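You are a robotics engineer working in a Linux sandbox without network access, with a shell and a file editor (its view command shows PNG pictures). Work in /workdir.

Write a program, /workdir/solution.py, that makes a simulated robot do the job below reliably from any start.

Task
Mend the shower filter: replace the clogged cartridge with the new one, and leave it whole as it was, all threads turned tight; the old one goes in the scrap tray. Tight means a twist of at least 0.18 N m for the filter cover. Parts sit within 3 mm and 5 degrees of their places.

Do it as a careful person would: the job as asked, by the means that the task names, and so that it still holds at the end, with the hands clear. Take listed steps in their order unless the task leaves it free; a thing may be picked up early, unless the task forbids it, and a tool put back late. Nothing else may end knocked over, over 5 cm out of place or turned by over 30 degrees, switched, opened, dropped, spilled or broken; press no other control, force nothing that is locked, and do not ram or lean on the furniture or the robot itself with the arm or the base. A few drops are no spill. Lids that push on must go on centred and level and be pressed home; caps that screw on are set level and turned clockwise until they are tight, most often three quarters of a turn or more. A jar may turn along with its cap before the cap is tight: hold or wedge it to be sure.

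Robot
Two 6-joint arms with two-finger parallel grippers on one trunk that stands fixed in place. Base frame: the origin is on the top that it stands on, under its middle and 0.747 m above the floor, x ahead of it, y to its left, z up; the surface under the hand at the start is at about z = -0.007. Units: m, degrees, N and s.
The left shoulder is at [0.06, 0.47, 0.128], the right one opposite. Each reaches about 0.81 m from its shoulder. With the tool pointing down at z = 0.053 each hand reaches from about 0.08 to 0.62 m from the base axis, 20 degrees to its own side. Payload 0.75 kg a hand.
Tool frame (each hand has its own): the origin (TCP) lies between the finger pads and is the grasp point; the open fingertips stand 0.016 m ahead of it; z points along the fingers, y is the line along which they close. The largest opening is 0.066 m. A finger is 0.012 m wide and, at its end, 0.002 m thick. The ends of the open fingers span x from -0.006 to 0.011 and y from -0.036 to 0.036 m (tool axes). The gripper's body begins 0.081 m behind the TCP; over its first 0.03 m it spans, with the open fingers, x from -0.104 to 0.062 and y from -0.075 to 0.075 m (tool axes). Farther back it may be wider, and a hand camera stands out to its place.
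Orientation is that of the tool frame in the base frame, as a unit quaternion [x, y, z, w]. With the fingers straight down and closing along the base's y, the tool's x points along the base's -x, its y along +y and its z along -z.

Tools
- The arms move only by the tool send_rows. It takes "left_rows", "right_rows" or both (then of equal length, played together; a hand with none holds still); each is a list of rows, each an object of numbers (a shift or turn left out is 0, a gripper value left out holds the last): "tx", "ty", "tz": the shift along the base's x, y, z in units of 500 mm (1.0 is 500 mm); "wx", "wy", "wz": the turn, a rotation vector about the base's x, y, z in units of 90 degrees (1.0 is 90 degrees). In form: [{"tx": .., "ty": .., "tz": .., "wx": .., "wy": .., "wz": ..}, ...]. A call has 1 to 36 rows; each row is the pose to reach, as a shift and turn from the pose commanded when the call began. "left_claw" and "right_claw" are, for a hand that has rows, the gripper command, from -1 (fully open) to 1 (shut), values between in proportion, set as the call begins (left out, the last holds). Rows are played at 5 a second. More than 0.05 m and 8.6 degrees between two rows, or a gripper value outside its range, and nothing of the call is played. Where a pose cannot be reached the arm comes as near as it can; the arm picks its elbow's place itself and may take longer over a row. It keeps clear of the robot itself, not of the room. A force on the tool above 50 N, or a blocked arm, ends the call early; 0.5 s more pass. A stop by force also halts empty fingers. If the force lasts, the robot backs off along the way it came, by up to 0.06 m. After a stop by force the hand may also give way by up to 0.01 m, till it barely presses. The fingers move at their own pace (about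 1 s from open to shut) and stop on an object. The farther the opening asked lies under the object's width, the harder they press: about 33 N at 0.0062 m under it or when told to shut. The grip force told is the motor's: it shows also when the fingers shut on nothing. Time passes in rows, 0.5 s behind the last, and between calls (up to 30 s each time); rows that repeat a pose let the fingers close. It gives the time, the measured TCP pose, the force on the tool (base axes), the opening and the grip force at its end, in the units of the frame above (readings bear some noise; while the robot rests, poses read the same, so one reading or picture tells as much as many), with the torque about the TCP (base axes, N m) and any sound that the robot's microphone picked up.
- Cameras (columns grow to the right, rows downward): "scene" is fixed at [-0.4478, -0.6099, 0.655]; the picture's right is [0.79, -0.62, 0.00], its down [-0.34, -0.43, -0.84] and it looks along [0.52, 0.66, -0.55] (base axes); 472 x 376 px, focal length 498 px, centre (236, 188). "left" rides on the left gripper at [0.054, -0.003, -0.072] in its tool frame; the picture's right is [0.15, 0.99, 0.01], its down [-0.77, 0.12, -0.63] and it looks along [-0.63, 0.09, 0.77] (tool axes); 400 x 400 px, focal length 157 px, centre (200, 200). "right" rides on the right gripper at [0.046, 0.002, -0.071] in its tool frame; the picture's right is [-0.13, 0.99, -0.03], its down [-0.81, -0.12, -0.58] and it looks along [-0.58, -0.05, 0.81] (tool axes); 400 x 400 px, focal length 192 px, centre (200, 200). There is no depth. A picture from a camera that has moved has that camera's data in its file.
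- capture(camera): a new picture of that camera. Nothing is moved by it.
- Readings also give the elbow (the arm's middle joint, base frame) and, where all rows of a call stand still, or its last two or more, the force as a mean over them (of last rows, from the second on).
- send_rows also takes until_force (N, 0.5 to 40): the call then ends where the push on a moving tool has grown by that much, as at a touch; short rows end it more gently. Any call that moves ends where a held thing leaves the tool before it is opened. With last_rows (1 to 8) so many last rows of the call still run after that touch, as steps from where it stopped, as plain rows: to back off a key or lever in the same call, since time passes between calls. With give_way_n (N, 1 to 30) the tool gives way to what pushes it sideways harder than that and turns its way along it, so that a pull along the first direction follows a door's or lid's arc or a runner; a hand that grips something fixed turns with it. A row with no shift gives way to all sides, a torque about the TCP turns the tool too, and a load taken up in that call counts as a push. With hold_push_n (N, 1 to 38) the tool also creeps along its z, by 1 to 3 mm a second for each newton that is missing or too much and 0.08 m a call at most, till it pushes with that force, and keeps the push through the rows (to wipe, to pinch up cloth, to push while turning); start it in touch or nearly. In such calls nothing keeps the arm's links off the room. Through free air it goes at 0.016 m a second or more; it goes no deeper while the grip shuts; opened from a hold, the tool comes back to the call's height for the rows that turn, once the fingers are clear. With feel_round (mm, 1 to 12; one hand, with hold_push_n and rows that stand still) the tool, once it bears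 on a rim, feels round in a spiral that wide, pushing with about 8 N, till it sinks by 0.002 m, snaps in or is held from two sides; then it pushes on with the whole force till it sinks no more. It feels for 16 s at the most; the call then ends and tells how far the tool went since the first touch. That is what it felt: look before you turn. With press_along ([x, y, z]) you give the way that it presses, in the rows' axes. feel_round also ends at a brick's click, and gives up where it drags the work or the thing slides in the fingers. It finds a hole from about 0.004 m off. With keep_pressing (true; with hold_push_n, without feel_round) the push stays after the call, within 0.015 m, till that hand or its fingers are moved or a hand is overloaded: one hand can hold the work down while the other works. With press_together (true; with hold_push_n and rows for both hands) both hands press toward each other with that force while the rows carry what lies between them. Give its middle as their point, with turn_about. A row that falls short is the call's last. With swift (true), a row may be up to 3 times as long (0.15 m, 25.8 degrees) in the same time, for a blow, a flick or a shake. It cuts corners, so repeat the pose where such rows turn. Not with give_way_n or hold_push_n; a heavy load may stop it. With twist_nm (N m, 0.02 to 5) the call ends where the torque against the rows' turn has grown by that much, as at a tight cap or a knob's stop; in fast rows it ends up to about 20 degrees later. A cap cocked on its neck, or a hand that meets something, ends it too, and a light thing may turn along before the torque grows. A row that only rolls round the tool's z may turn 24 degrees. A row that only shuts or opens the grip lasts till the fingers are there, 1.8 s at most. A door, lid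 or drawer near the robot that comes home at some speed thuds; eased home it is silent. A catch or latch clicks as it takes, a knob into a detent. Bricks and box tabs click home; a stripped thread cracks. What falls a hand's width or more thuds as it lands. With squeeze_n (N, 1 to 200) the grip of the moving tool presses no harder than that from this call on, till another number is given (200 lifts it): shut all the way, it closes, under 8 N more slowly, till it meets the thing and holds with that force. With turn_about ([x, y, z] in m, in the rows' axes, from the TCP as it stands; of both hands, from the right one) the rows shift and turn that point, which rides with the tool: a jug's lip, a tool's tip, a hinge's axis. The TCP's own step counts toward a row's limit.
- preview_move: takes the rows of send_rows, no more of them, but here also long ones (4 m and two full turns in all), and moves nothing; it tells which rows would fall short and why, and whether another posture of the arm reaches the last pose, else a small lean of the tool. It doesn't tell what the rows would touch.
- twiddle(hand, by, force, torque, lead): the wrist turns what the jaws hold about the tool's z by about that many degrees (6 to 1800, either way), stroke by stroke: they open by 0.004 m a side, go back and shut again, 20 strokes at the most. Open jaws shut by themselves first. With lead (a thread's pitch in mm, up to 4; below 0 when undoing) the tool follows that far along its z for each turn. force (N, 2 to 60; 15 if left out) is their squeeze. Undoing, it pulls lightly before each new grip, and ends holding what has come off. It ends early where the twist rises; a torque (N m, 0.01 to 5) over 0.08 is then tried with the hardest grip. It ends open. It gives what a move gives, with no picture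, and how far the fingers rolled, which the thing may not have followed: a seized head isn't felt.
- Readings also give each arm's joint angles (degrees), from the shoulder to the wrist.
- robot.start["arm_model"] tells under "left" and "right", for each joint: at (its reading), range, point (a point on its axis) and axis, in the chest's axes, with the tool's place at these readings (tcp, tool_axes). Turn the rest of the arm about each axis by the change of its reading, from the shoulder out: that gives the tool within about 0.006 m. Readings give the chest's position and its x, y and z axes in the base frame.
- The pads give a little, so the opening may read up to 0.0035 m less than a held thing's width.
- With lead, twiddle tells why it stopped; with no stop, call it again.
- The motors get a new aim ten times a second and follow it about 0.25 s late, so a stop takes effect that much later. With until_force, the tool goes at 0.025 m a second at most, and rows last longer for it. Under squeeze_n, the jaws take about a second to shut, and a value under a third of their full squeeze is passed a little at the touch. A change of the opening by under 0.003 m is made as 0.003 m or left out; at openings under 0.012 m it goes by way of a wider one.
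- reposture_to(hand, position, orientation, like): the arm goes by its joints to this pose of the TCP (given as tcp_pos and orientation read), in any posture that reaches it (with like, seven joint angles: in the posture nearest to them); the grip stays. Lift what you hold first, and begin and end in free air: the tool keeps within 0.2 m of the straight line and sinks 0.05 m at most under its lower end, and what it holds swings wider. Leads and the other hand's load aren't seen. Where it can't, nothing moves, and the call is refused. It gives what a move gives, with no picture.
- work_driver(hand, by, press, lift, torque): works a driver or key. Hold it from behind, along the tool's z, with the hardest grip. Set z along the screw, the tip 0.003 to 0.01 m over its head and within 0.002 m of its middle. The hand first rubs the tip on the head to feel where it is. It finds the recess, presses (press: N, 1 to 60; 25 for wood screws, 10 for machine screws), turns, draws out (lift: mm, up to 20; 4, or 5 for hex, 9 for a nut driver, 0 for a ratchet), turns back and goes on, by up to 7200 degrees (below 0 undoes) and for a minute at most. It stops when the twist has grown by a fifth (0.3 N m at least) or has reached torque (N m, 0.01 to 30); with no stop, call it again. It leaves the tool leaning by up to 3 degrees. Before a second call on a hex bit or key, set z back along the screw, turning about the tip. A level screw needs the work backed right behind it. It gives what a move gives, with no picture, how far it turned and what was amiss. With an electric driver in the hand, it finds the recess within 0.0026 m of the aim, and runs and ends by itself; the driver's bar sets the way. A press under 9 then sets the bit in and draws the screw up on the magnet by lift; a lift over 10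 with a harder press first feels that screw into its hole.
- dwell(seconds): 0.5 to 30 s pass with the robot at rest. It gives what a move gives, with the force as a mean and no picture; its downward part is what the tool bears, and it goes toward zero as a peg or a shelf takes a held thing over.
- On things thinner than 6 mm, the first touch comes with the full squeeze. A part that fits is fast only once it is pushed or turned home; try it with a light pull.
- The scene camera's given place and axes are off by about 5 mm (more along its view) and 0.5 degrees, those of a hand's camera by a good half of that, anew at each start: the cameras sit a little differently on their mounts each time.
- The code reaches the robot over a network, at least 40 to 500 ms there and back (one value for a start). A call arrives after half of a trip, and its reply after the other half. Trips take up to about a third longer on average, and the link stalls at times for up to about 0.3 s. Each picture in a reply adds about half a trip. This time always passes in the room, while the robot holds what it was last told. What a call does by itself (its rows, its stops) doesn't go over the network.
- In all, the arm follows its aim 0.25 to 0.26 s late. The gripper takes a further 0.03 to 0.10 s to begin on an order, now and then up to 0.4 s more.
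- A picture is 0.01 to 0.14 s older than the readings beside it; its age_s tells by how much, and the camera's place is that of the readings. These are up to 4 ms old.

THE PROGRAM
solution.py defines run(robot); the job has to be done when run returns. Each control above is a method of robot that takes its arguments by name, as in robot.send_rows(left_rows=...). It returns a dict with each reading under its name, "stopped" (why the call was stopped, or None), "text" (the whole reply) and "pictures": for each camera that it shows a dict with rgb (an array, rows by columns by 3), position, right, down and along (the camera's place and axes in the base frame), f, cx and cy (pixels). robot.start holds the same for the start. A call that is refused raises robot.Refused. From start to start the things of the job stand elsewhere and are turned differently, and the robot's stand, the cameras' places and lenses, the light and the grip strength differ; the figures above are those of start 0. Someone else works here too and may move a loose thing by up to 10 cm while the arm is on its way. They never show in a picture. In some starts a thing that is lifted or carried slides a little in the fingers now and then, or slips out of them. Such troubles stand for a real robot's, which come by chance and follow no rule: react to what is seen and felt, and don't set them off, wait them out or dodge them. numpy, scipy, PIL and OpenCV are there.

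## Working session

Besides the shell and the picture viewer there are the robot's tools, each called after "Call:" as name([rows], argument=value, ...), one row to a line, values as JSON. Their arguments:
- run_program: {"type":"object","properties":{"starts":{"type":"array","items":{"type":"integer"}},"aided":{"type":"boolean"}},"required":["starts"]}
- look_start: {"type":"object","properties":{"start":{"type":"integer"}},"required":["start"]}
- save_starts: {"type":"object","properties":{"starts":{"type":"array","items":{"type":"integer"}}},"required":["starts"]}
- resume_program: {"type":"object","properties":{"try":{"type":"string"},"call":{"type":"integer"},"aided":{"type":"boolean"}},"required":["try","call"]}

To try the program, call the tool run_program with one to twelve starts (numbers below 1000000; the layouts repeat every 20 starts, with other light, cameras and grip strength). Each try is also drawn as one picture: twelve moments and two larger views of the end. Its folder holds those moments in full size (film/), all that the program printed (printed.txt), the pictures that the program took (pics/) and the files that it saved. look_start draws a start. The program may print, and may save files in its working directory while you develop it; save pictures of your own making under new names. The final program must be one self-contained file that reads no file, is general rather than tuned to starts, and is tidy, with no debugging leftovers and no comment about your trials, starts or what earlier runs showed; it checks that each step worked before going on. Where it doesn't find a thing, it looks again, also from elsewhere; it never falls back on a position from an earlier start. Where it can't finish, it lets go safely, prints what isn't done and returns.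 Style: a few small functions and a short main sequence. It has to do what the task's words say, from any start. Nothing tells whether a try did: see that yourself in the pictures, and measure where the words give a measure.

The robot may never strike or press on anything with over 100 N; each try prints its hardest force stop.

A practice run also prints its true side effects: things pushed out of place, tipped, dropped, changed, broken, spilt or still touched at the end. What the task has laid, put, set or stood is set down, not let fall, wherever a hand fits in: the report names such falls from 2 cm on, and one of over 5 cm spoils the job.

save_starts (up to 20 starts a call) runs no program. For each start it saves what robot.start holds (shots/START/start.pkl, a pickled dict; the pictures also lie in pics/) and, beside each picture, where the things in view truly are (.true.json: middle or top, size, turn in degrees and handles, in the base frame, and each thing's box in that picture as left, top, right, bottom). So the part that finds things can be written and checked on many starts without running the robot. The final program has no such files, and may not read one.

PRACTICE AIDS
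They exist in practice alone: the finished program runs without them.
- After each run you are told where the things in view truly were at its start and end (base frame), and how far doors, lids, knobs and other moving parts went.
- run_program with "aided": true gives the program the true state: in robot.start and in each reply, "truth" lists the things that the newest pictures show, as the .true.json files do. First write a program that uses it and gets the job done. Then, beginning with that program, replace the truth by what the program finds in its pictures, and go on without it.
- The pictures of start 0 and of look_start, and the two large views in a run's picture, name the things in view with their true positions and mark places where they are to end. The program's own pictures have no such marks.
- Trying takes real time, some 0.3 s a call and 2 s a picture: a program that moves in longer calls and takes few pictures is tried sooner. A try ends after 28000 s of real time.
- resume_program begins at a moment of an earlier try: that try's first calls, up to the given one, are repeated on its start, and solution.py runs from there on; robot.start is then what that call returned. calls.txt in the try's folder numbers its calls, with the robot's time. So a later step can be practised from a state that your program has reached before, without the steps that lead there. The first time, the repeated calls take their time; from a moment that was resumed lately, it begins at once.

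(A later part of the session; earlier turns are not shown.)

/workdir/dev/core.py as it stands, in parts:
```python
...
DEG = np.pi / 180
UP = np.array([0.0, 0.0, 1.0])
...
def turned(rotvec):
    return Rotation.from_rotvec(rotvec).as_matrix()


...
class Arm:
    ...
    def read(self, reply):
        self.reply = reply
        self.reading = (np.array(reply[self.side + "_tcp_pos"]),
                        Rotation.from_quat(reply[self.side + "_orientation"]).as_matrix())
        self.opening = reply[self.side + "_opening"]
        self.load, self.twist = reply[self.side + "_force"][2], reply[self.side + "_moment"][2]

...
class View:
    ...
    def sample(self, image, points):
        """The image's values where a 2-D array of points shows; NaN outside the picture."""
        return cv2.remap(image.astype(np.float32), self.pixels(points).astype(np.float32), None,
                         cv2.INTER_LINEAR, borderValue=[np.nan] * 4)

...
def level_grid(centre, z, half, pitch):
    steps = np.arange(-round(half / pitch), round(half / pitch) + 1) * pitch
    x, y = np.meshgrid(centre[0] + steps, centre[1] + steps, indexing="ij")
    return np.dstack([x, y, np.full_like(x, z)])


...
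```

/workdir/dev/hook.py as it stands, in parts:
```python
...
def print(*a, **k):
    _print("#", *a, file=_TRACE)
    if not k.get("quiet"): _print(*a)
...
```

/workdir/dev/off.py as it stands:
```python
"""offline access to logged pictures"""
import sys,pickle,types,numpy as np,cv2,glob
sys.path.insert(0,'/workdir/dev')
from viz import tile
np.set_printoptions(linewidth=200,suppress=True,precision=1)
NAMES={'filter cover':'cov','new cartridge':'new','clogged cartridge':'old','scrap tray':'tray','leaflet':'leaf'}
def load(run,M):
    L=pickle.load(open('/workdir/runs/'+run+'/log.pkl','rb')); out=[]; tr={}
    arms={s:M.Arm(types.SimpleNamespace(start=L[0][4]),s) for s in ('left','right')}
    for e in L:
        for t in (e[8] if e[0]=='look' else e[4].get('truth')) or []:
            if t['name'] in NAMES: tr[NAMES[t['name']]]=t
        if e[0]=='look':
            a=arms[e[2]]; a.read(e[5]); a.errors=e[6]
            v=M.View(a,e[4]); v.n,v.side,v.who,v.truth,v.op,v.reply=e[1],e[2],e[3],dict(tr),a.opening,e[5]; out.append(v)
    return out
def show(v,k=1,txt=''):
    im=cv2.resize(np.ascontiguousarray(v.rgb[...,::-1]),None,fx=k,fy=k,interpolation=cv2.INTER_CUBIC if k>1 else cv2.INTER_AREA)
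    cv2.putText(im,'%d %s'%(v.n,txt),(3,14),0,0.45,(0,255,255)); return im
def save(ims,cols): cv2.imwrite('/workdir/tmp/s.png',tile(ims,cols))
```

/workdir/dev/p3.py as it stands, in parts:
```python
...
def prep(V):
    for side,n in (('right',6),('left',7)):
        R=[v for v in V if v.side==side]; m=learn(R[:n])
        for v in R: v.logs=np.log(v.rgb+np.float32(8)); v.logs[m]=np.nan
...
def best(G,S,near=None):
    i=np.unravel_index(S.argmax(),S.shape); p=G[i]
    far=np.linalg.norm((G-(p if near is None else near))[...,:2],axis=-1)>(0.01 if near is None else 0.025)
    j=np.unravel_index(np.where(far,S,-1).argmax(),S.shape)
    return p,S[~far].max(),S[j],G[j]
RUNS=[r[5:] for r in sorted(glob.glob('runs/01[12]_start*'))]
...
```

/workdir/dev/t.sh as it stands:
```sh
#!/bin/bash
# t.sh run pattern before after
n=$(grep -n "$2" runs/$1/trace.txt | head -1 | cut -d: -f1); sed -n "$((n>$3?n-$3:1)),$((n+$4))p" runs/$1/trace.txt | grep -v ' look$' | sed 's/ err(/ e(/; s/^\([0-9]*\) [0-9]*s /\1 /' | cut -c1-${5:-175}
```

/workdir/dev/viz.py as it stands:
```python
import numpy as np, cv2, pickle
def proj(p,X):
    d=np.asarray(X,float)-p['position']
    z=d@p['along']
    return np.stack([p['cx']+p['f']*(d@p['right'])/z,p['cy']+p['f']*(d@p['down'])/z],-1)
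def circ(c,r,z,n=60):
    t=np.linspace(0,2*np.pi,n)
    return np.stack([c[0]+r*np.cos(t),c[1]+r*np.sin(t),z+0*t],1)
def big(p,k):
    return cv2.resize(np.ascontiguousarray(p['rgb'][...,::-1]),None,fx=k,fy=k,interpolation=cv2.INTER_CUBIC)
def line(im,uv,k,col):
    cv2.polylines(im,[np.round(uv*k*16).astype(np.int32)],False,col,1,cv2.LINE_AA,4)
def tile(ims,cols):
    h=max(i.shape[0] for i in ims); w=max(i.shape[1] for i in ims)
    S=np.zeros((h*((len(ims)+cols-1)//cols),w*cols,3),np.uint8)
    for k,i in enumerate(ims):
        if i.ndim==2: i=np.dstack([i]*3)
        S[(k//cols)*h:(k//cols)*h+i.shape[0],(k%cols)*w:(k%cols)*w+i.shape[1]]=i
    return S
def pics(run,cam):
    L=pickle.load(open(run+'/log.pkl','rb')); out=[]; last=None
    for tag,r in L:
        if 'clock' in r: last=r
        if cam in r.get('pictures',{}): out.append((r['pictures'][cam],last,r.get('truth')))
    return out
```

View /workdir/tmp/s.png

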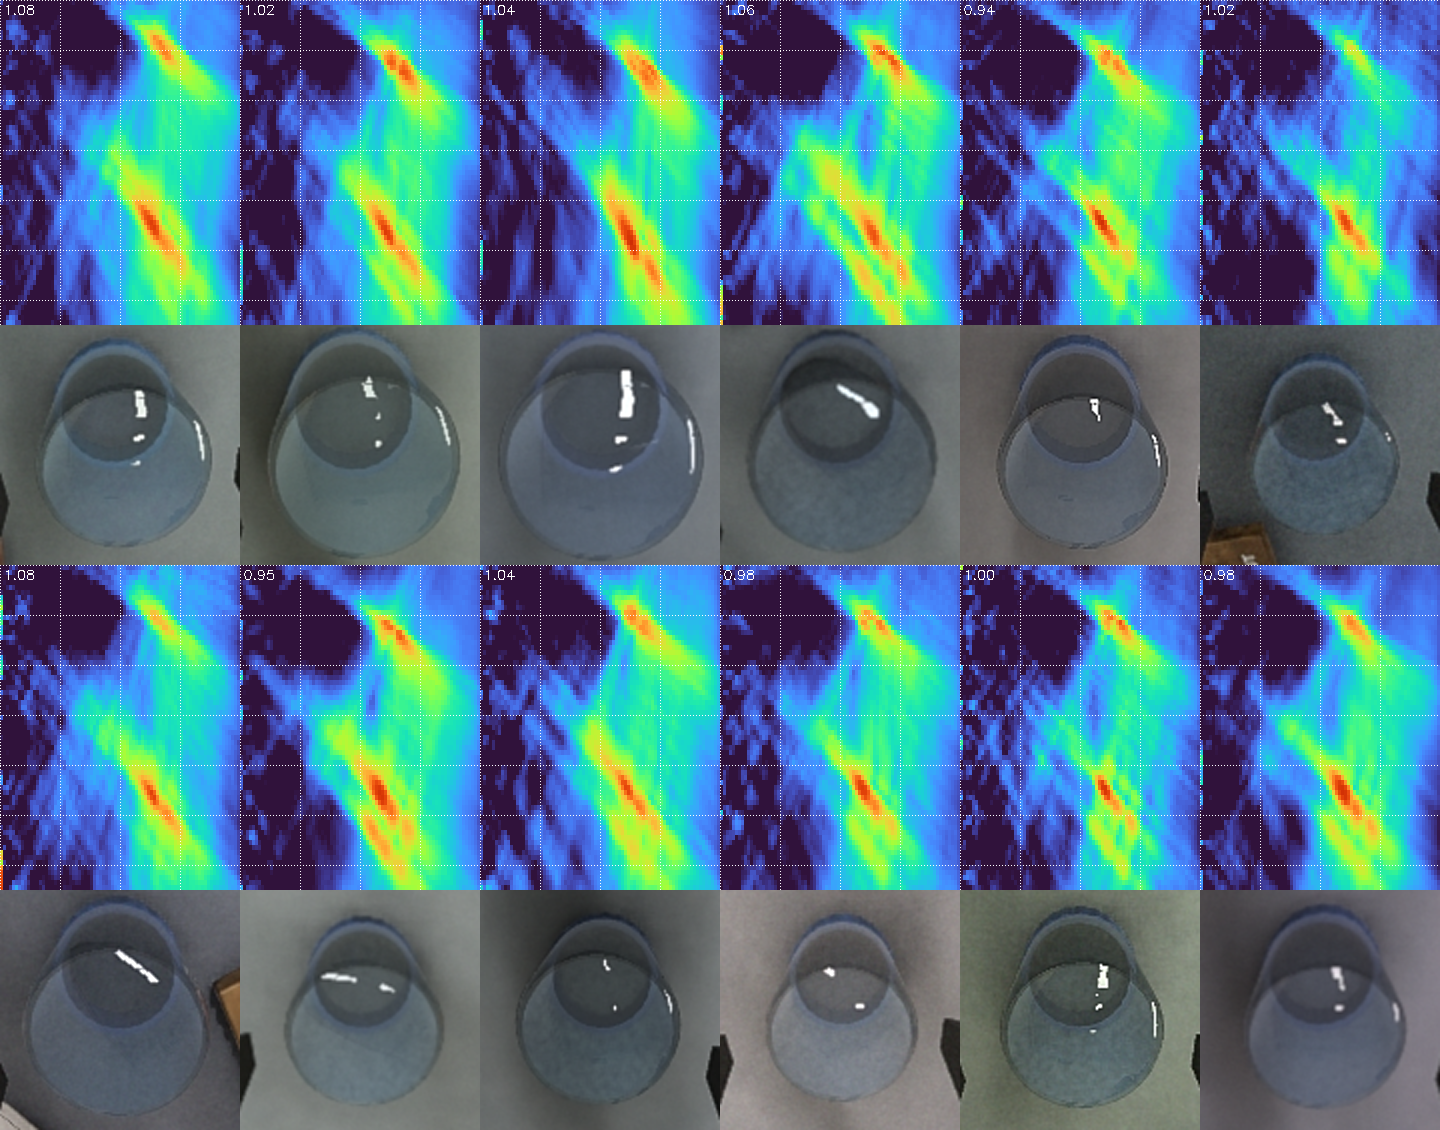

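```bash
cd /workdir; cat > tmp/a.py <<'E'
import sys; sys.path.insert(0,'dev')
from off import *; import core
ims=[]
for run in ('012_start3','012_start4','012_start5','011_start1','012_start12'):
    V=load(run,core)
    R=[v for v in V if v.side=='left']
    ims+=[show(R[i],0.55) for i in (0,2,6,9,12,13,14,15)]
save(ims,8)
E
python3 tmp/a.py
```

```text
(no output)
```

View /workdir/tmp/s.png

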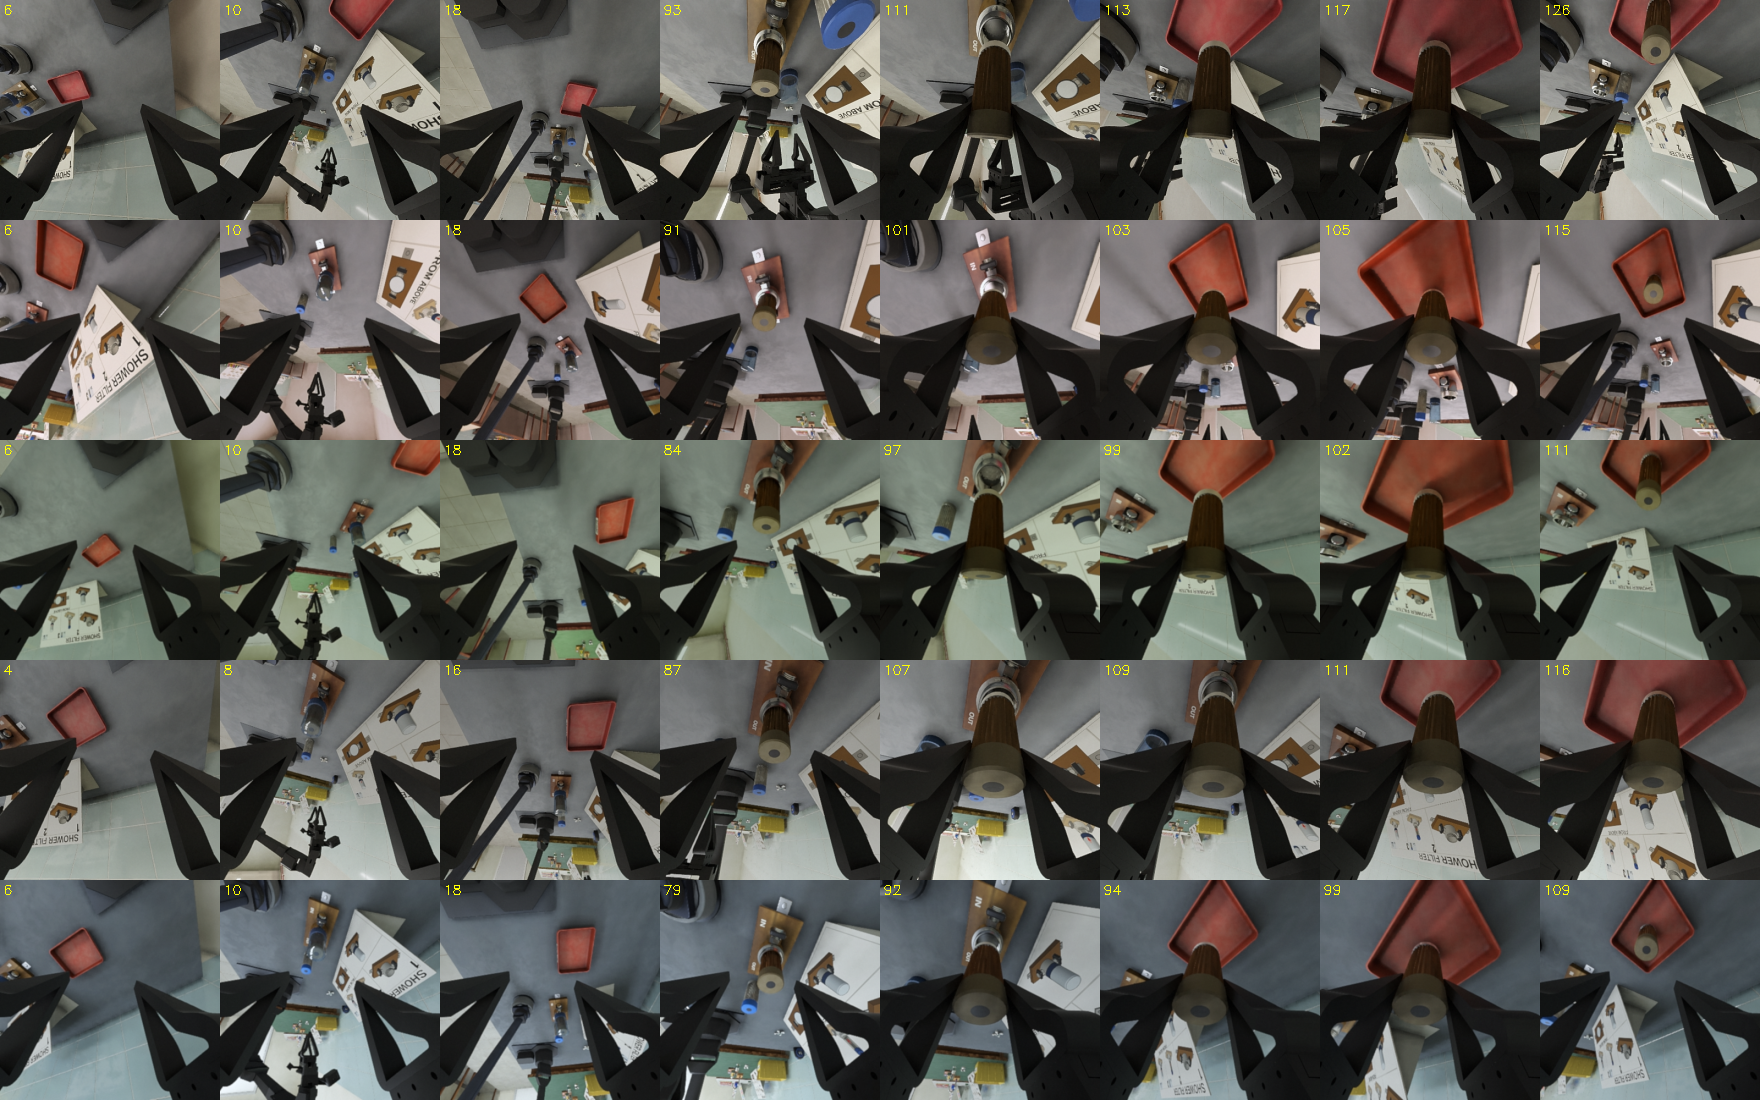

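```bash
cd /workdir; grep -h "# seat" runs/012_start*/trace.txt | cut -c1-70 | paste - - ; grep -l "lower.*STOP" runs/012*/trace.txt; for r in $(grep -l "lower.*STOP" runs/012*/trace.txt | cut -d/ -f2 | head -2); do dev/t.sh $r "# seat " 12 0 150; done
```

```text
# seat False 0.1265974858708911 0.12100000000000001	# seated 99.5 -54.5 141.50000000000003
# seat False 0.1041473795702525 0.105	# seated 308.0 -104.00000000000001 126.0
# seat False 0.10910266512068773 0.111	# seated 173.5 -54.5 130.5
# seat False 0.13413624918483938 0.12400000000000001	# seated 100.5 -153.0 144.00000000000003
# seat False 0.11002953752367728 0.111	# seated 176.00000000000003 -39.0 131.5
# seat False 0.12025554794244425 0.12100000000000001	# seated 348.0 -94.5 141.0
# seat False 0.1290830526493735 0.107	# seated 208.0 -94.5 128.5
# seat False 0.11649169341657734 0.117	# seated 196.99999999999997 -86.5 137.0
# seat False 0.113261897509361 0.114	# seated 181.0 -128.5 134.5
# seat False 0.15300475343845507 0.12700000000000003	# seated 182.0 -27.5 147.00000000000003
runs/012_start3/trace.txt
runs/012_start9/trace.txt
157 r lower at(100.9,-154.3,155.3 r90) e(0.4,-0.8,3.0,0.2,-0.1,-0.1) F(1,-14,26) Mz0.14 op41.2 new(93,-153,111 y-34 t0)
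158 r lower at(100.9,-154.0,154.9 r90) e(0.4,-0.5,2.7,0.2,-0.1,-0.1) F(1,-10,28) Mz0.06 op41.2 new(93,-152,111 y-34 t0)
159 r lower at(101.0,-153.8,153.3 r90) e(0.5,-0.3,1.3,0.4,-0.2,-0.0) F(1,-9,30) Mz0.08 op41.2 new(93,-152,110 y-34 t0)
160 r lower at(101.4,-153.6,150.4 r90) e(0.9,-0.1,0.1,0.3,-0.1,-0.1) F(2,-10,34) Mz-0.01 op41.2 new(93,-152,107 y-34 t0)
161 r lower at(101.2,-153.5,148.0 r90) e(0.7,-0.0,0.6,0.3,-0.1,-0.1) F(1,-9,34) Mz-0.01 op41.2 new(93,-152,104 y-34 t0)
162 r lower at(101.4,-153.6,145.8 r90) e(0.9,-0.1,0.8,0.4,-0.2,-0.1) F(2,-9,35) Mz-0.01 op41.2 new(93,-152,102 y-34 t0)
163 r lower at(101.2,-153.8,144.9 r90) e(0.7,-0.3,2.1,0.4,-0.2,-0.1) F(-0,-9,36) Mz-0.02 op41.2 new(93,-152,101 y-34 t0)
164 r lower at(100.9,-153.9,140.9 r90) e(0.4,-0.4,-1.0,0.3,-0.2,-0.1) F(0,-8,35) Mz0.04 op41.2 new(93,-152,97 y-34 t0)
165 r lower at(101.1,-153.5,136.9 r90) e(0.6,-0.0,-1.0,0.3,-0.2,-0.1) F(1,-8,35) Mz0.00 op41.2 new(93,-152,93 y-34 t0)
166 r lower at(101.3,-153.3,134.1 r90) e(0.8,0.2,0.3,0.3,-0.2,-0.2) F(1,-7,43) Mz0.03 op41.2 new(93,-152,91 y-34 t0)
167 r anchor moved [-0.1  0.   0. ] 
168 r lower at(101.0,-153.2,134.1 r90) e(0.5,0.3,3.0,0.3,-0.1,0.0) F(0,-9,4) Mz0.03 op41.2 STOP stopped in row 1 (right hand): the force on the tool p
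# seat False 0.13413624918483938 0.12400000000000001
151 r settle at(181.7,-27.7,169.1 r90) e(0.2,0.3,14.1,2.0,-0.6,0.0) F(-2,-8,21) Mz-0.05 op40.6
152 r lower at(182.3,-24.9,168.8 r90) e(0.8,3.1,2.7,0.3,-0.1,0.1) F(-1,-8,7) Mz-0.04 op40.6 new(175,-18,105 y-140 t2)
153 r lower at(181.7,-26.7,168.7 r90) e(0.2,1.3,2.9,1.2,-0.3,-0.0) F(4,17,7) Mz-0.04 op40.6 new(175,-19,105 y-140 t1)
154 r lower at(182.3,-25.3,168.2 r90) e(0.8,2.7,2.5,0.5,-0.0,0.0) F(-1,-8,16) Mz-0.07 op40.6 new(175,-18,105 y-140 t1)
155 r lower at(181.8,-26.5,168.1 r90) e(0.3,1.5,2.8,1.2,-0.2,-0.0) F(4,18,14) Mz0.02 op40.6 new(175,-19,105 y-140 t1)
156 r lower at(182.1,-25.9,167.1 r90) e(0.6,2.1,2.0,0.7,-0.1,-0.1) F(-3,-10,21) Mz-0.08 op40.6 new(175,-18,104 y-140 t1)
157 r lower at(182.0,-26.1,164.6 r90) e(0.5,1.9,0.6,0.3,0.0,-0.1) F(3,9,33) Mz0.01 op40.6 new(175,-19,101 y-140 t1)
158 r lower at(181.2,-28.4,162.7 r90) e(-0.3,-0.4,1.0,1.0,-0.2,-0.1) F(5,15,20) Mz0.09 op40.5 new(175,-20,99 y-140 t0)
159 r lower at(181.6,-26.6,157.5 r90) e(0.1,1.4,-2.2,0.2,-0.1,-0.1) F(-2,-9,26) Mz0.05 op40.5 new(175,-20,95 y-140 t1)
160 r lower at(181.6,-26.4,152.5 r90) e(0.1,1.6,-2.0,0.2,-0.1,-0.1) F(3,15,46) Mz0.10 op40.5 new(175,-20,90 y-140 t1)
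161 r anchor moved [ 0.1 -0.   0. ] 
162 r lower at(181.4,-27.3,153.0 r90) e(-0.1,0.7,3.5,0.4,-0.2,-0.1) F(0,-1,2) Mz-0.02 op40.5 STOP stopped in row 1 (right hand): the force on the tool
# seat False 0.15300475343845507 0.12700000000000003
```

```bash
cd /workdir; cat > dev/p5.py <<'E'
from p3 import *
def maps(views,grid,grey):
    O=np.array([cv2.blur(v.sample(v.logs,grid),(3,3)) for v in views])-grey
    bare=(np.ptp(O,axis=-1)<0.14)&(np.abs(O.mean(-1)+0.15)<0.45)
    red=O[...,0]-O[...,1]>0.55
    return bare,red,np.isfinite(O[...,0])
def tray(views,grid,grey,P):
    bare,red,seen=maps(views,grid,grey)
    m=(red.sum(0)-bare.sum(0))/np.maximum(seen.sum(0),1)*(np.linalg.norm(grid[...,:2]-P[:2],axis=-1)>0.09)
    r=np.linalg.norm(level_grid((0,0),0,0.11,0.003),axis=-1); k=np.clip((0.078-r)/0.015,-1,1)*(r<0.11); k/=np.abs(k).sum()
    S=cv2.filter2D(m,-1,k,borderType=cv2.BORDER_CONSTANT)*(cv2.blur((m>0)*1.0,(25,25))>0.1); return best(grid,S)[:2],m
ims=[]
for run in RUNS:
    V=load(run,core); prep(V); Lv=[v for v in V if v.side=='left']; tr=Lv[7].truth; out=run[4:]+' '
    grid=level_grid((0.22,0.13),0.015,0.3,0.003); P=np.array(tr['old']['centre'] if 'old' in tr else V[12].truth['cov']['centre']); t=np.array(tr['tray']['centre'])
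    grey=np.nanmedian([v.sample(v.logs,grid) for v in Lv[:7]],axis=(0,1,2)); row=[]
    for vs in (Lv[:7],Lv[-4:-3],Lv[-3:-2],Lv[-2:]):
        (p,sc),m=tray(vs,grid,grey,P); out+='(%.0f,%.0f) %.2f '%(*((p-t)[:2]*1000),sc); row.append(((m+1)*127).astype(np.uint8))
    c=np.nanmedian([v.sample(v.logs,level_grid(t,0.01,0.04,0.004)) for v in Lv[:7]],axis=(0,1,2))-grey
    print(out,'R/G %.2f G/B %.2f'%(c[0]-c[1],c[1]-c[2])); ims.append(cv2.resize(np.dstack([np.hstack(row)]*3),None,fx=0.7,fy=0.7,interpolation=cv2.INTER_AREA))
save(ims[:12],2)
E
time python3 dev/p5.py
```

```text
start1 (-1,-10) 0.50 (-307,-379) 0.00 (-307,-379) 0.00 (-4,8) 0.33  R/G 0.50 G/B 0.10
start2 (5,19) 0.72 (-247,-398) 0.00 (-247,-398) 0.00 (5,19) 0.62  R/G 0.80 G/B -0.04
start9 (3,7) 0.78 (-330,-431) 0.00 (-330,-431) 0.00 (3,4) 0.61  R/G 0.81 G/B 0.20
start0 (0,4) 0.79 (-228,-422) -0.00 (-228,-422) 0.00 (0,-14) 0.67  R/G 0.78 G/B 0.12
start11 (6,16) 0.55 (-471,-332) 0.00 (-471,-332) 0.00 (-3,31) 0.36  R/G 0.72 G/B 0.04
start12 (5,5) 0.77 (-316,-406) 0.00 (-316,-406) 0.00 (5,5) 0.54  R/G 0.61 G/B 0.19
start3 (0,-3) 0.72 (-282,-285) -0.00 (-282,-285) 0.00 (3,24) 0.50  R/G 0.65 G/B 0.02
start4 (-3,-1) 0.71 (-6,2) 0.46 (-33,14) 0.07 (-6,2) 0.59  R/G 0.59 G/B 0.28
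start5 (-3,1) 0.74 (-465,-380) 0.00 (-465,-380) 0.00 (-9,34) 0.61  R/G 0.65 G/B 0.27
start6 (11,-22) 0.44 (11,-22) 0.37 (-181,-358) 0.00 (-1,-19) 0.44  R/G 0.45 G/B 0.08
start7 (13,0) 0.67 (-395,-357) 0.00 (-395,-357) 0.00 (7,18) 0.43  R/G 0.74 G/B 0.02
start8 (6,-3) 0.71 (-276,-348) 0.00 (-276,-348) 0.00 (3,21) 0.68  R/G 0.66 G/B 0.07
start9 (3,7) 0.78 (-330,-431) 0.00 (-330,-431) 0.00 (0,4) 0.62  R/G 0.81 G/B 0.20
real	0m3.576s
user	0m3.569s
sys	0m0.188s
```

View /workdir/tmp/s.png

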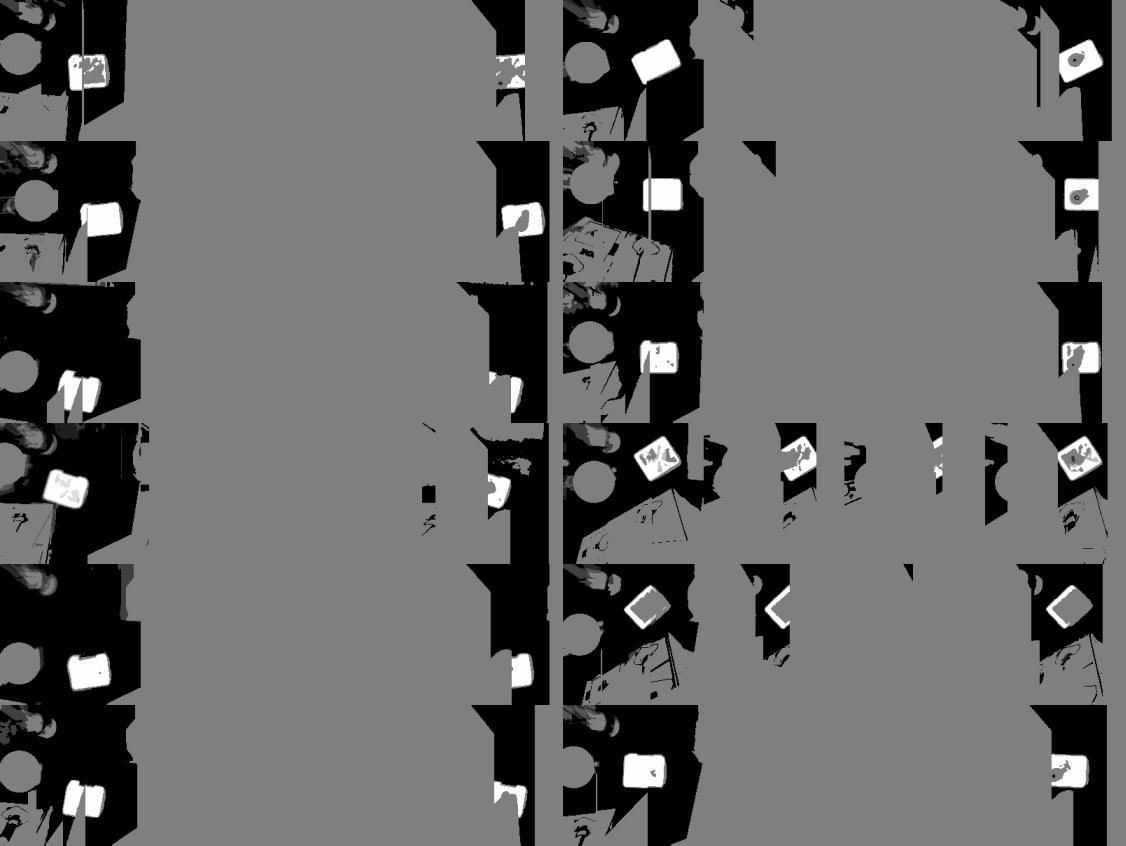

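```bash
cd /workdir; sed -i 's/cv2.blur(v.sample(v.logs,grid),(3,3))/cv2.GaussianBlur(v.sample(v.logs,grid),(3,3),1)/; s/red=O\[...,0\]-O\[...,1\]>0.55/red=O[...,0]-O[...,1]>np.maximum(0.3,O[...,1]-O[...,2])/' dev/p5.py; python3 dev/p5.py; ls shots shots/3 shots/3/pics; python3 - <<'E'
import json,glob
d=json.load(open(glob.glob('/workdir/shots/3/pics/*scene.true.json')[0]))
print(json.dumps(d)[:1500])
E
```

```text
start1 (-1,-1) 0.82 (-1,-19) 0.42 (-1,-7) 0.32 (-4,-1) 0.67  R/G 0.50 G/B 0.10
start2 (2,25) 0.72 (11,4) 0.53 (11,7) 0.52 (2,22) 0.61  R/G 0.80 G/B -0.04
start9 (6,1) 0.78 (3,4) 0.69 (3,19) 0.57 (6,-2) 0.69  R/G 0.81 G/B 0.20
start0 (0,1) 0.80 (0,10) 0.59 (3,19) 0.52 (0,-2) 0.70  R/G 0.78 G/B 0.12
start11 (3,1) 0.71 (9,-23) 0.50 (3,-26) 0.47 (6,31) 0.57  R/G 0.72 G/B 0.04
start12 (8,2) 0.87 (8,8) 0.63 (8,14) 0.50 (8,5) 0.77  R/G 0.61 G/B 0.19
start3 (0,-3) 0.75 (-6,-24) 0.45 (-3,-24) 0.44 (3,21) 0.64  R/G 0.65 G/B 0.02
start4 (-6,2) 0.85 (-6,5) 0.65 (-12,11) 0.50 (-6,-4) 0.76  R/G 0.59 G/B 0.28
start5 (-3,1) 0.74 (3,-20) 0.50 (6,-17) 0.48 (-9,28) 0.62  R/G 0.65 G/B 0.27
start6 (2,2) 0.87 (8,-16) 0.72 (-4,-10) 0.46 (2,-1) 0.87  R/G 0.45 G/B 0.08
start7 (10,3) 0.82 (10,-3) 0.50 (16,6) 0.41 (7,3) 0.70  R/G 0.74 G/B 0.02
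start8 (3,0) 0.74 (9,-36) 0.57 (6,-30) 0.53 (6,27) 0.72  R/G 0.66 G/B 0.07
start9 (6,1) 0.77 (3,4) 0.70 (3,19) 0.55 (6,1) 0.69  R/G 0.81 G/B 0.20
shots:
0
1
11
12
13
14
15
16
17
18
19
2
3
4
5
6
7
8
9

shots/3:
pics
start.pkl

shots/3/pics:
000_left.json
000_left.png
000_left.true.json
000_right.json
000_right.png
000_right.true.json
000_scene.json
000_scene.png
000_scene.true.json
{"time_s": 0.0, "things": [{"name": "new cartridge", "centre": [0.175, -0.088, 0.048], "size": [0.043, 0.043, 0.108], "yaw": 49.0, "tilt": 0, "foot_top_z": [-0.006, 0.101], "box": [225, 215, 248, 264]}, {"name": "filter cover", "centre": [0.093, -0.153, 0.1], "size": [0.06, 0.06, 0.1], "yaw": -98.0, "tilt": 0, "foot_top_z": [0.05, 0.15], "box": [225, 226, 261, 293]}, {"name": "clogged cartridge", "centre": [0.093, -0.153, 0.091], "size": [0.043, 0.043, 0.108], "yaw": -98.0, "tilt": 0, "foot_top_z": [0.037, 0.144], "box": [230, 231, 256, 281]}, {"name": "scrap", "top": [0.202, 0.115, -0.002], "size": [0.153, 0.116], "yaw": -107.0}, {"name": "leaflet", "centre": [0.376, -0.163, 0.134], "size": [0.444, 0.204, 0.281], "yaw": -91.0, "tilt": 0, "foot_top_z": [-0.006, 0.274], "box": [204, 73, 456, 292]}, {"name": "cross handle", "centre": [0.237, -0.541, 0.003], "size": [0.056, 0.056, 0.018], "yaw": -19.0, "tilt": 0, "foot_top_z": [-0.006, 0.012]}, {"name": "tape measure", "centre": [0.333, -0.701, 0.026], "size": [0.073, 0.033, 0.065], "yaw": -64.0, "tilt": 0, "foot_top_z": [-0.006, 0.059]}]}
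```

View /workdir/tmp/s.png

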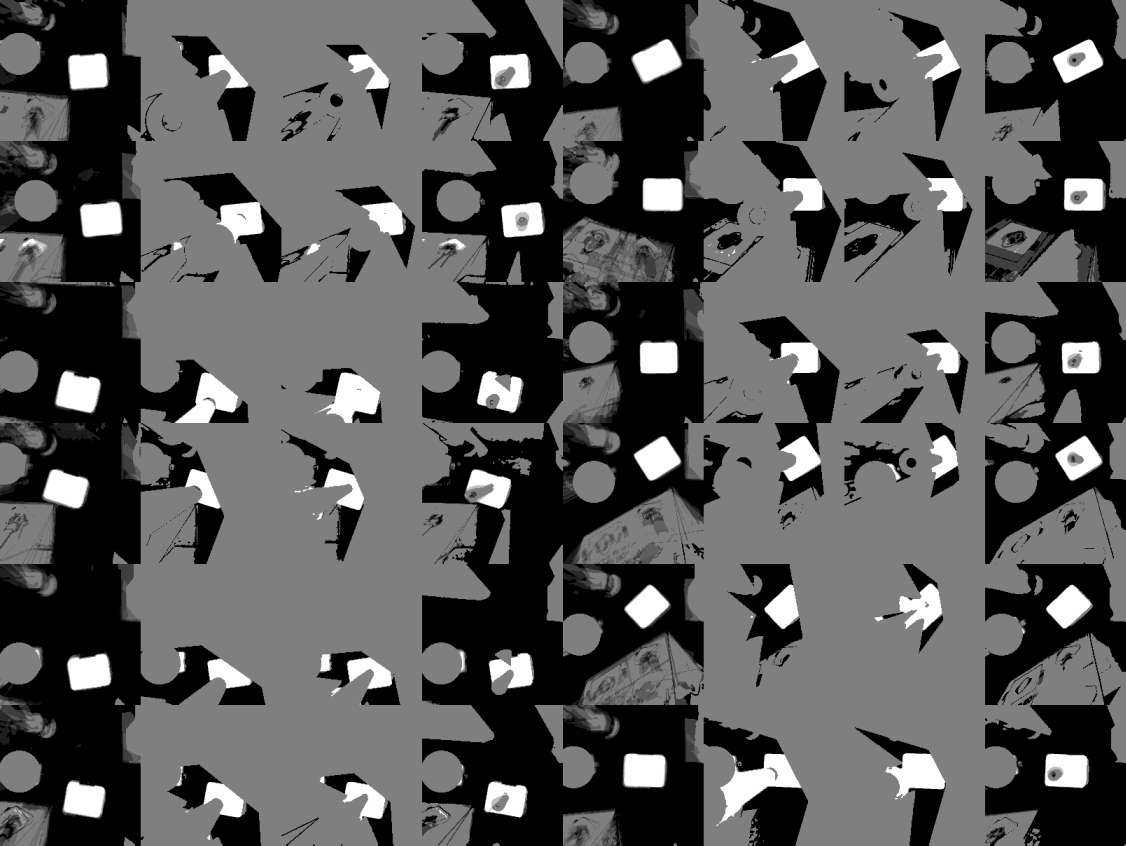

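```bash
cd /workdir; python3 - <<'E'
import re
s=open('dev/p5.py').read()
a=s.index("    r=np.linalg.norm(level_grid"); b=s.index("ims=[]")
s=s[:a]+'''    S=[]
    for yaw in np.arange(0,180,10)*DEG:
        out=(np.abs(level_grid((0,0),0,0.13,0.003)@turned(UP*yaw))[...,:2]-[0.075,0.06]).max(-1)
        k=-np.sign(out)*(out<0.025); S.append(cv2.filter2D(m,-1,k/np.abs(k).sum(),borderType=cv2.BORDER_CONSTANT))
    p,a,b,q=best(grid,np.max(S,0)); far=np.linalg.norm(grid-p,axis=-1)>0.13
    return (p,a+np.round(100*np.max(S,0)[far].max())),m
'''+s[b:]
open('dev/p5.py','w').write(s)
E
python3 dev/p5.py; cat > tmp/a.py <<'E'
import json,glob,numpy as np
for n in [i for i in range(20) if i!=10]:
    T={}
    for f in glob.glob('/workdir/shots/%d/pics/*.true.json'%n):
        for t in json.load(open(f))['things']: T[t['name']]=t
    L=T['leaflet']; c=np.array(L['centre'][:2]); a=np.radians(L['yaw']); R=np.array([[np.cos(a),np.sin(a)],[-np.sin(a),np.cos(a)]])
    d=lambda p:np.linalg.norm(np.maximum(np.abs(R@(p-c))-np.array(L['size'][:2])/2,0))
    g=lambda k:np.array((T[k].get('centre') or T[k]['top'])[:2]) if k in T else np.full(2,np.nan)
    P,N,Tr=g('filter cover'),g('new cartridge'),g('scrap')
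    S=np.array([0.06,0.47]); u=(S-P)/np.linalg.norm(S-P)
    print(n,'P',P,'N',N,'T',Tr,'leaf',c,L['yaw'],'| dP %.2f dN %.2f dT %.2f path %.2f | dL %.2f N back %.2f side %.2f'%(d(P),d(N),d(Tr),min(d(P+t*(Tr-P)) for t in np.linspace(0,1,30)),np.linalg.norm(S-P),(N-P)@u,(N-P)@[-u[1],u[0]]))
E
python3 tmp/a.py
```

```text
start1 (-1,-22) 27.73 (-1,-22) 15.42 (-1,-10) 15.35 (-4,23) 26.66  R/G 0.50 G/B 0.10
start2 (5,19) 27.68 (8,10) 16.50 (8,10) 14.49 (5,16) 28.60  R/G 0.80 G/B -0.04
start9 (6,-23) 27.70 (6,22) 15.61 (3,25) 15.55 (9,-26) 29.62  R/G 0.81 G/B 0.20
start0 (0,-20) 23.72 (3,25) 14.60 (3,22) 16.52 (3,28) 23.65  R/G 0.78 G/B 0.12
start11 (9,28) 27.69 (3,-17) 33.50 (0,-35) 16.49 (6,34) 27.59  R/G 0.72 G/B 0.04
start12 (8,2) 27.83 (5,8) 15.60 (5,14) 17.51 (8,2) 28.74  R/G 0.61 G/B 0.19
start3 (-3,-9) 21.69 (-6,-24) 23.46 (-6,-27) 16.43 (3,21) 21.59  R/G 0.65 G/B 0.02
start4 (-9,-4) 28.72 (-15,17) 20.64 (-18,14) 21.53 (-15,14) 28.64  R/G 0.59 G/B 0.28
start5 (0,-26) 27.69 (3,-17) 25.50 (3,-20) 19.48 (-9,34) 28.61  R/G 0.65 G/B 0.27
start6 (-1,2) 27.84 (5,-10) 18.70 (-4,-1) 13.48 (2,-4) 26.84  R/G 0.45 G/B 0.08
start7 (10,3) 27.76 (10,-9) 13.50 (16,24) 13.43 (10,0) 27.68  R/G 0.74 G/B 0.02
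start8 (3,-27) 25.73 (6,-30) 52.57 (6,-39) 14.55 (6,27) 25.74  R/G 0.66 G/B 0.07
start9 (9,-26) 27.70 (6,22) 15.63 (3,25) 14.55 (3,28) 29.65  R/G 0.81 G/B 0.20
0 P [ 0.1   -0.052] N [ 0.019 -0.307] T [nan nan] leaf [0.391 0.072] -109.0 | dP 0.14 dN 0.31 dT nan path nan | dL 0.52 N back -0.25 side 0.10
1 P [ 0.149 -0.089] N [ 0.169 -0.316] T [0.227 0.209] leaf [ 0.432 -0.1  ] -95.0 | dP 0.18 dN 0.15 dT 0.15 path 0.14 | dL 0.57 N back -0.23 side 0.02
2 P [ 0.187 -0.073] N [ 0.114 -0.236] T [0.167 0.228] leaf [ 0.486 -0.126] -83.0 | dP 0.20 dN 0.29 dT 0.27 path 0.19 | dL 0.56 N back -0.14 side 0.11
3 P [ 0.093 -0.153] N [ 0.175 -0.088] T [0.202 0.115] leaf [ 0.376 -0.163] -91.0 | dP 0.18 dN 0.10 dT 0.09 path 0.09 | dL 0.62 N back 0.06 side -0.09
4 P [ 0.171 -0.039] N [ 0.095 -0.181] T [0.076 0.233] leaf [0.404 0.151] -60.0 | dP 0.19 dN 0.33 dT 0.14 path 0.14 | dL 0.52 N back -0.12 side 0.10
5 P [ 0.345 -0.09 ] N [ 0.293 -0.252] T [0.385 0.21 ] leaf [ 0.618 -0.157] -99.0 | dP 0.19 dN 0.21 dT 0.23 path 0.19 | dL 0.63 N back -0.12 side 0.12
6 P [ 0.221 -0.1  ] N [ 0.302 -0.184] T [0.101 0.188] leaf [0.402 0.145] -58.0 | dP 0.19 dN 0.17 dT 0.14 path 0.14 | dL 0.59 N back -0.10 side -0.06
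7 P [ 0.204 -0.088] N [ 0.241 -0.241] T [0.315 0.187] leaf [ 0.434 -0.195] -94.0 | dP 0.13 dN 0.09 dT 0.16 path 0.09 | dL 0.58 N back -0.16 side 0.00
8 P [ 0.185 -0.126] N [ 0.124 -0.153] T [0.196 0.178] leaf [ 0.5   -0.157] -84.0 | dP 0.21 dN 0.27 dT 0.22 path 0.19 | dL 0.61 N back -0.01 side 0.07
9 P [ 0.175 -0.02 ] N [ 0.158 -0.275] T [0.25  0.261] leaf [ 0.415 -0.118] -93.0 | dP 0.15 dN 0.15 dT 0.18 path 0.12 | dL 0.50 N back -0.24 side 0.07
11 P [ 0.303 -0.099] N [ 0.159 -0.178] T [0.391 0.162] leaf [ 0.619 -0.147] -99.0 | dP 0.22 dN 0.35 dT 0.18 path 0.18 | dL 0.62 N back -0.02 side 0.16
12 P [ 0.177 -0.056] N [ 0.166 -0.185] T [0.236 0.236] leaf [ 0.393 -0.132] -78.0 | dP 0.11 dN 0.14 dT 0.20 path 0.07 | dL 0.54 N back -0.12 side 0.04
13 P [ 0.108 -0.077] N [ 0.174 -0.028] T [0.127 0.216] leaf [ 0.394 -0.118] -87.0 | dP 0.18 dN 0.11 dT 0.19 path 0.16 | dL 0.55 N back 0.04 side -0.07
14 P [ 0.175 -0.022] N [ 0.323 -0.209] T [0.279 0.247] leaf [0.507 0.084] -94.0 | dP 0.23 dN 0.11 dT 0.14 path 0.14 | dL 0.51 N back -0.22 side -0.10
15 P [ 0.162 -0.04 ] N [ 0.103 -0.263] T [0.195 0.272] leaf [0.471 0.086] -79.0 | dP 0.23 dN 0.34 dT 0.14 path 0.14 | dL 0.52 N back -0.21 side 0.10
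16 P [ 0.176 -0.211] N [ 0.288 -0.201] T [0.312 0.051] leaf [ 0.461 -0.343] -94.0 | dP 0.19 dN 0.08 dT 0.18 path 0.13 | dL 0.69 N back -0.01 side -0.11
17 P [ 0.151 -0.135] N [ 0.267 -0.168] T [0.13 0.18] leaf [ 0.435 -0.19 ] -81.0 | dP 0.18 dN 0.07 dT 0.25 path 0.16 | dL 0.61 N back -0.05 side -0.11
18 P [ 0.095 -0.117] N [ 0.061 -0.287] T [0.156 0.173] leaf [ 0.327 -0.193] -101.0 | dP 0.14 dN 0.14 dT 0.17 path 0.14 | dL 0.59 N back -0.17 side 0.04
19 P [ 0.112 -0.117] N [-0.001 -0.187] T [0.176 0.17 ] leaf [ 0.316 -0.243] -90.0 | dP 0.10 dN 0.22 dT 0.19 path 0.08 | dL 0.59 N back -0.06 side 0.12
```

```bash
cd /workdir; cat > tmp/a.py <<'E'
import sys; sys.path.insert(0,'dev')
src=open('dev/p5.py').read().split('ims=[]')[0]; exec(src)
ims=[]
for run in ('011_start1','011_start2','012_start8'):
    V=load(run,core); prep(V); Lv=[v for v in V if v.side=='left']; tr=Lv[7].truth
    grid=level_grid((0.22,0.13),0.015,0.3,0.003); P=np.array(tr['old']['centre']); t=np.array(tr['tray']['centre']); print(tr['tray'])
    grey=np.nanmedian([v.sample(v.logs,grid) for v in Lv[:7]],axis=(0,1,2))
    (p,sc),m=tray(Lv[:7],grid,grey,P); w=grid[m>0.5]; print(p*1000,w.min(0)*1000,w.max(0)*1000,w.mean(0)*1000)
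    im=cv2.resize(np.dstack([((m+1)*127).astype(np.uint8)]*3),None,fx=2,fy=2,interpolation=0)
    for q,c in ((p,(0,0,255)),(t,(0,200,0))): cv2.circle(im,tuple((((q-grid[0,0])[:2]/0.003*2+1)[::-1]).astype(int).tolist()),3,c,-1)
    ims.append(im)
save(ims,3)
E
python3 tmp/a.py
```

```text
{'name': 'scrap tray', 'centre': [0.227, 0.209, 0.014], 'size': [0.151, 0.135, 0.031], 'yaw': -86.0, 'tilt': 0, 'foot_top_z': [-0.001, 0.029]}
[226. 187.  15.] [103. -11.  15.] [298. 286.  15.] [224.7 205.7  15. ]
{'name': 'scrap tray', 'centre': [0.167, 0.228, 0.016], 'size': [0.171, 0.118, 0.034], 'yaw': -65.0, 'tilt': 0, 'foot_top_z': [0.0, 0.033]}
[172. 247.  15.] [ 88. 130.  15.] [268. 334.  15.] [179.1 230.9  15. ]
{'name': 'scrap tray', 'centre': [0.196, 0.178, 0.012], 'size': [0.163, 0.129, 0.033], 'yaw': -93.0, 'tilt': 0, 'foot_top_z': [-0.004, 0.029]}
[199. 151.  15.] [130.  91.  15.] [268. 265.  15.] [200.  178.1  15. ]
```

View /workdir/tmp/s.png

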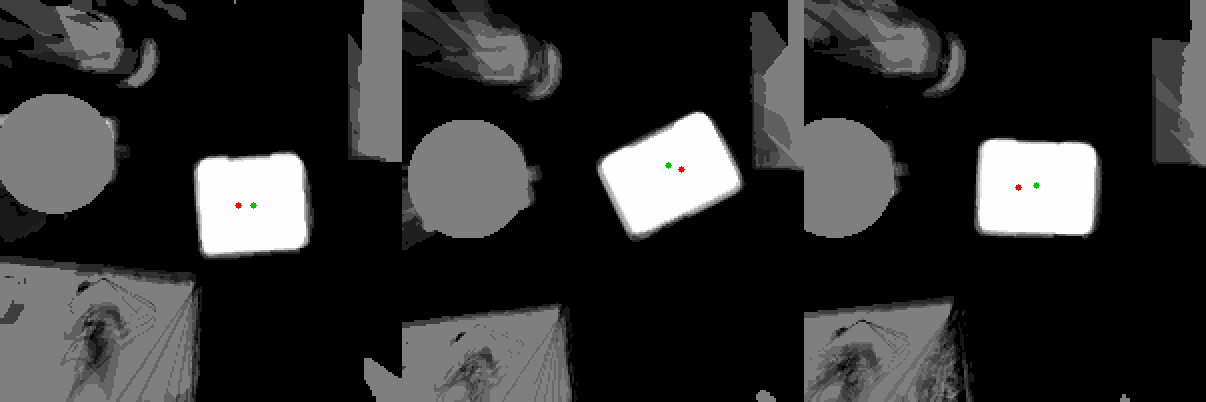

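```bash
cd /workdir; sed -i 's/\[0.075,0.06\]/[0.083,0.068]/; s/out<0.025/out<0.04/; s/(0,0),0,0.13,0.003/(0,0),0,0.15,0.003/' dev/p5.py; python3 dev/p5.py
```

```text
start1 (-1,-4) 40.90 (-1,-7) 17.43 (-1,-7) 15.33 (-1,-4) 31.82  R/G 0.50 G/B 0.10
start2 (14,1) 45.85 (17,-11) 20.56 (14,-2) 18.43 (14,-2) 44.79  R/G 0.80 G/B -0.04
start9 (6,1) 45.91 (6,1) 18.68 (3,7) 18.51 (9,-2) 46.87  R/G 0.81 G/B 0.20
start0 (0,1) 36.90 (0,1) 18.60 (0,7) 20.45 (0,-2) 29.86  R/G 0.78 G/B 0.12
start11 (3,1) 39.88 (6,-5) 25.52 (12,-14) 12.48 (0,-2) 40.78  R/G 0.72 G/B 0.04
start12 (8,5) 42.93 (8,5) 18.61 (8,-1) 20.45 (8,5) 43.88  R/G 0.61 G/B 0.19
start3 (0,-3) 27.87 (0,-15) 26.44 (-3,-21) 19.47 (-3,-6) 29.75  R/G 0.65 G/B 0.02
start4 (-6,-1) 46.90 (-6,-1) 20.61 (-6,2) 25.45 (-6,-4) 48.86  R/G 0.59 G/B 0.28
start5 (-3,1) 41.91 (0,-5) 30.49 (3,-8) 16.52 (-3,4) 43.75  R/G 0.65 G/B 0.27
start6 (2,2) 39.90 (2,-1) 19.64 (5,-13) 9.42 (2,2) 39.91  R/G 0.45 G/B 0.08
start7 (10,3) 43.93 (10,0) 14.53 (13,0) 12.46 (7,0) 44.87  R/G 0.74 G/B 0.02
start8 (3,0) 35.90 (6,-18) 43.48 (9,-24) 18.50 (3,-3) 35.83  R/G 0.66 G/B 0.07
start9 (6,1) 45.91 (6,1) 18.69 (3,7) 17.50 (6,-2) 47.87  R/G 0.81 G/B 0.20
```

```bash
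cd /workdir; python3 dev/slides.py runs/011_* runs/012_*; grep -n "^1[345][0-9] " runs/012_start9/trace.txt | sed -n '8,23p' | cut -c1-170
```

```text
011_start1 
011_start2 102 old slid 31>32 t0>4; 105 old slid 32>32 t5>9; 120 old LOST 14mm t0; 190 cov slid 25>31 t0>1
011_start9 123 old slid 30>33 t2>8; 137 old LOST 14mm t0; 224 cov slid 34>30 t2>9; 240 cov LOST 15mm t0
012_start0 63 cov slid 24>30 t1>2; 131 new slid 31>38 t1>1; 170 cov moved 78mm t0; 187 cov slid 31>37 t1>0; 188 cov slid 37>37 t0>18; 206 cov slid 38>38 t21>26; 211 cov moved 124mm t91
012_start11 60 cov slid 19>23 t1>0; 99 tray slid 74>69 t0>0
012_start12 57 cov slid 22>29 t0>0; 171 cov moved 76mm t0
012_start3 148 new slid 39>44 t0>1
012_start4 107 tray slid 74>69 t0>0; 109 tray slid 65>62 t0>0
012_start5 63 cov slid 29>34 t0>2; 94 old slid 30>31 t0>4; 109 old LOST 11mm t0
012_start6 142 new slid 22>23 t0>5; 154 old slid 50>54 t4>4; 168 new LOST 179mm t90; 200 cov slid 16>15 t1>5
012_start7 
012_start8 
012_start9 142 new slid 35>62 t0>0
146:137 r  look
147:138 228s r settle at(157.8,-280.8,83.6 r-0) err(0.1,1.1,0.6,-0.1,0.0,-0.3) F(-1,0,5) Mz0.04 op65.6
148:139 229s r settle at(157.8,-281.9,82.9 r-0) err(0.2,-0.1,-0.1,0.1,0.2,-0.0) F(3,8,0) Mz0.06 op65.6
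149:140 231s r grip at(158.0,-282.1,82.9 r0) err(0.4,-0.3,-0.1,0.1,0.1,0.3) F(4,6,1) Mz0.00 op40.5
150:141 r  look
151:142 234s r  at(156.3,-281.2,175.7 r1) err(-1.4,0.6,-1.3,-0.1,0.0,0.9) F(0,2,-7) Mz-0.04 op40.5 new(157,-273,114 y-63 t0)
152:143 r  look new(157,-273,115 y-63 t0)
153:144 238s r settle at(181.5,-28.0,177.0 r90) err(0.0,0.0,-0.0,0.3,-0.1,0.3) F(-2,-11,-5) Mz0.01 op40.6 new(175,-21,113 y-141 t1)
154:145 r  look new(175,-20,113 y-141 t1)
155:146 240s r settle at(181.6,-27.7,171.5 r90) err(0.1,0.3,16.5,1.6,-0.4,0.1) F(2,3,26) Mz0.07 op40.6 new(175,-19,108 y-140 t0)
156:147 241s r settle at(181.6,-27.5,170.8 r90) err(0.1,0.5,15.8,1.9,-0.4,0.1) F(1,1,29) Mz0.02 op40.6 new(175,-19,107 y-140 t0)
157:148 242s r settle at(181.6,-27.5,170.7 r90) err(0.1,0.5,15.7,1.9,-0.4,0.1) F(-0,-1,29) Mz0.06 op40.6
158:149 243s r settle at(181.6,-27.6,170.2 r90) err(0.1,0.4,15.2,1.9,-0.6,0.0) F(-0,-5,25) Mz0.05 op40.6
159:150 244s r settle at(181.6,-27.9,169.1 r90) err(0.1,0.1,14.1,2.1,-0.6,-0.0) F(-1,-6,26) Mz0.05 op40.6 new(175,-19,106 y-140 t0)
160:151 246s r settle at(181.7,-27.7,169.1 r90) err(0.2,0.3,14.1,2.0,-0.6,0.0) F(-2,-8,21) Mz-0.05 op40.6
161:152 247s r lower at(182.3,-24.9,168.8 r90) err(0.8,3.1,2.7,0.3,-0.1,0.1) F(-1,-8,7) Mz-0.04 op40.6 new(175,-18,105 y-140 t2)
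```

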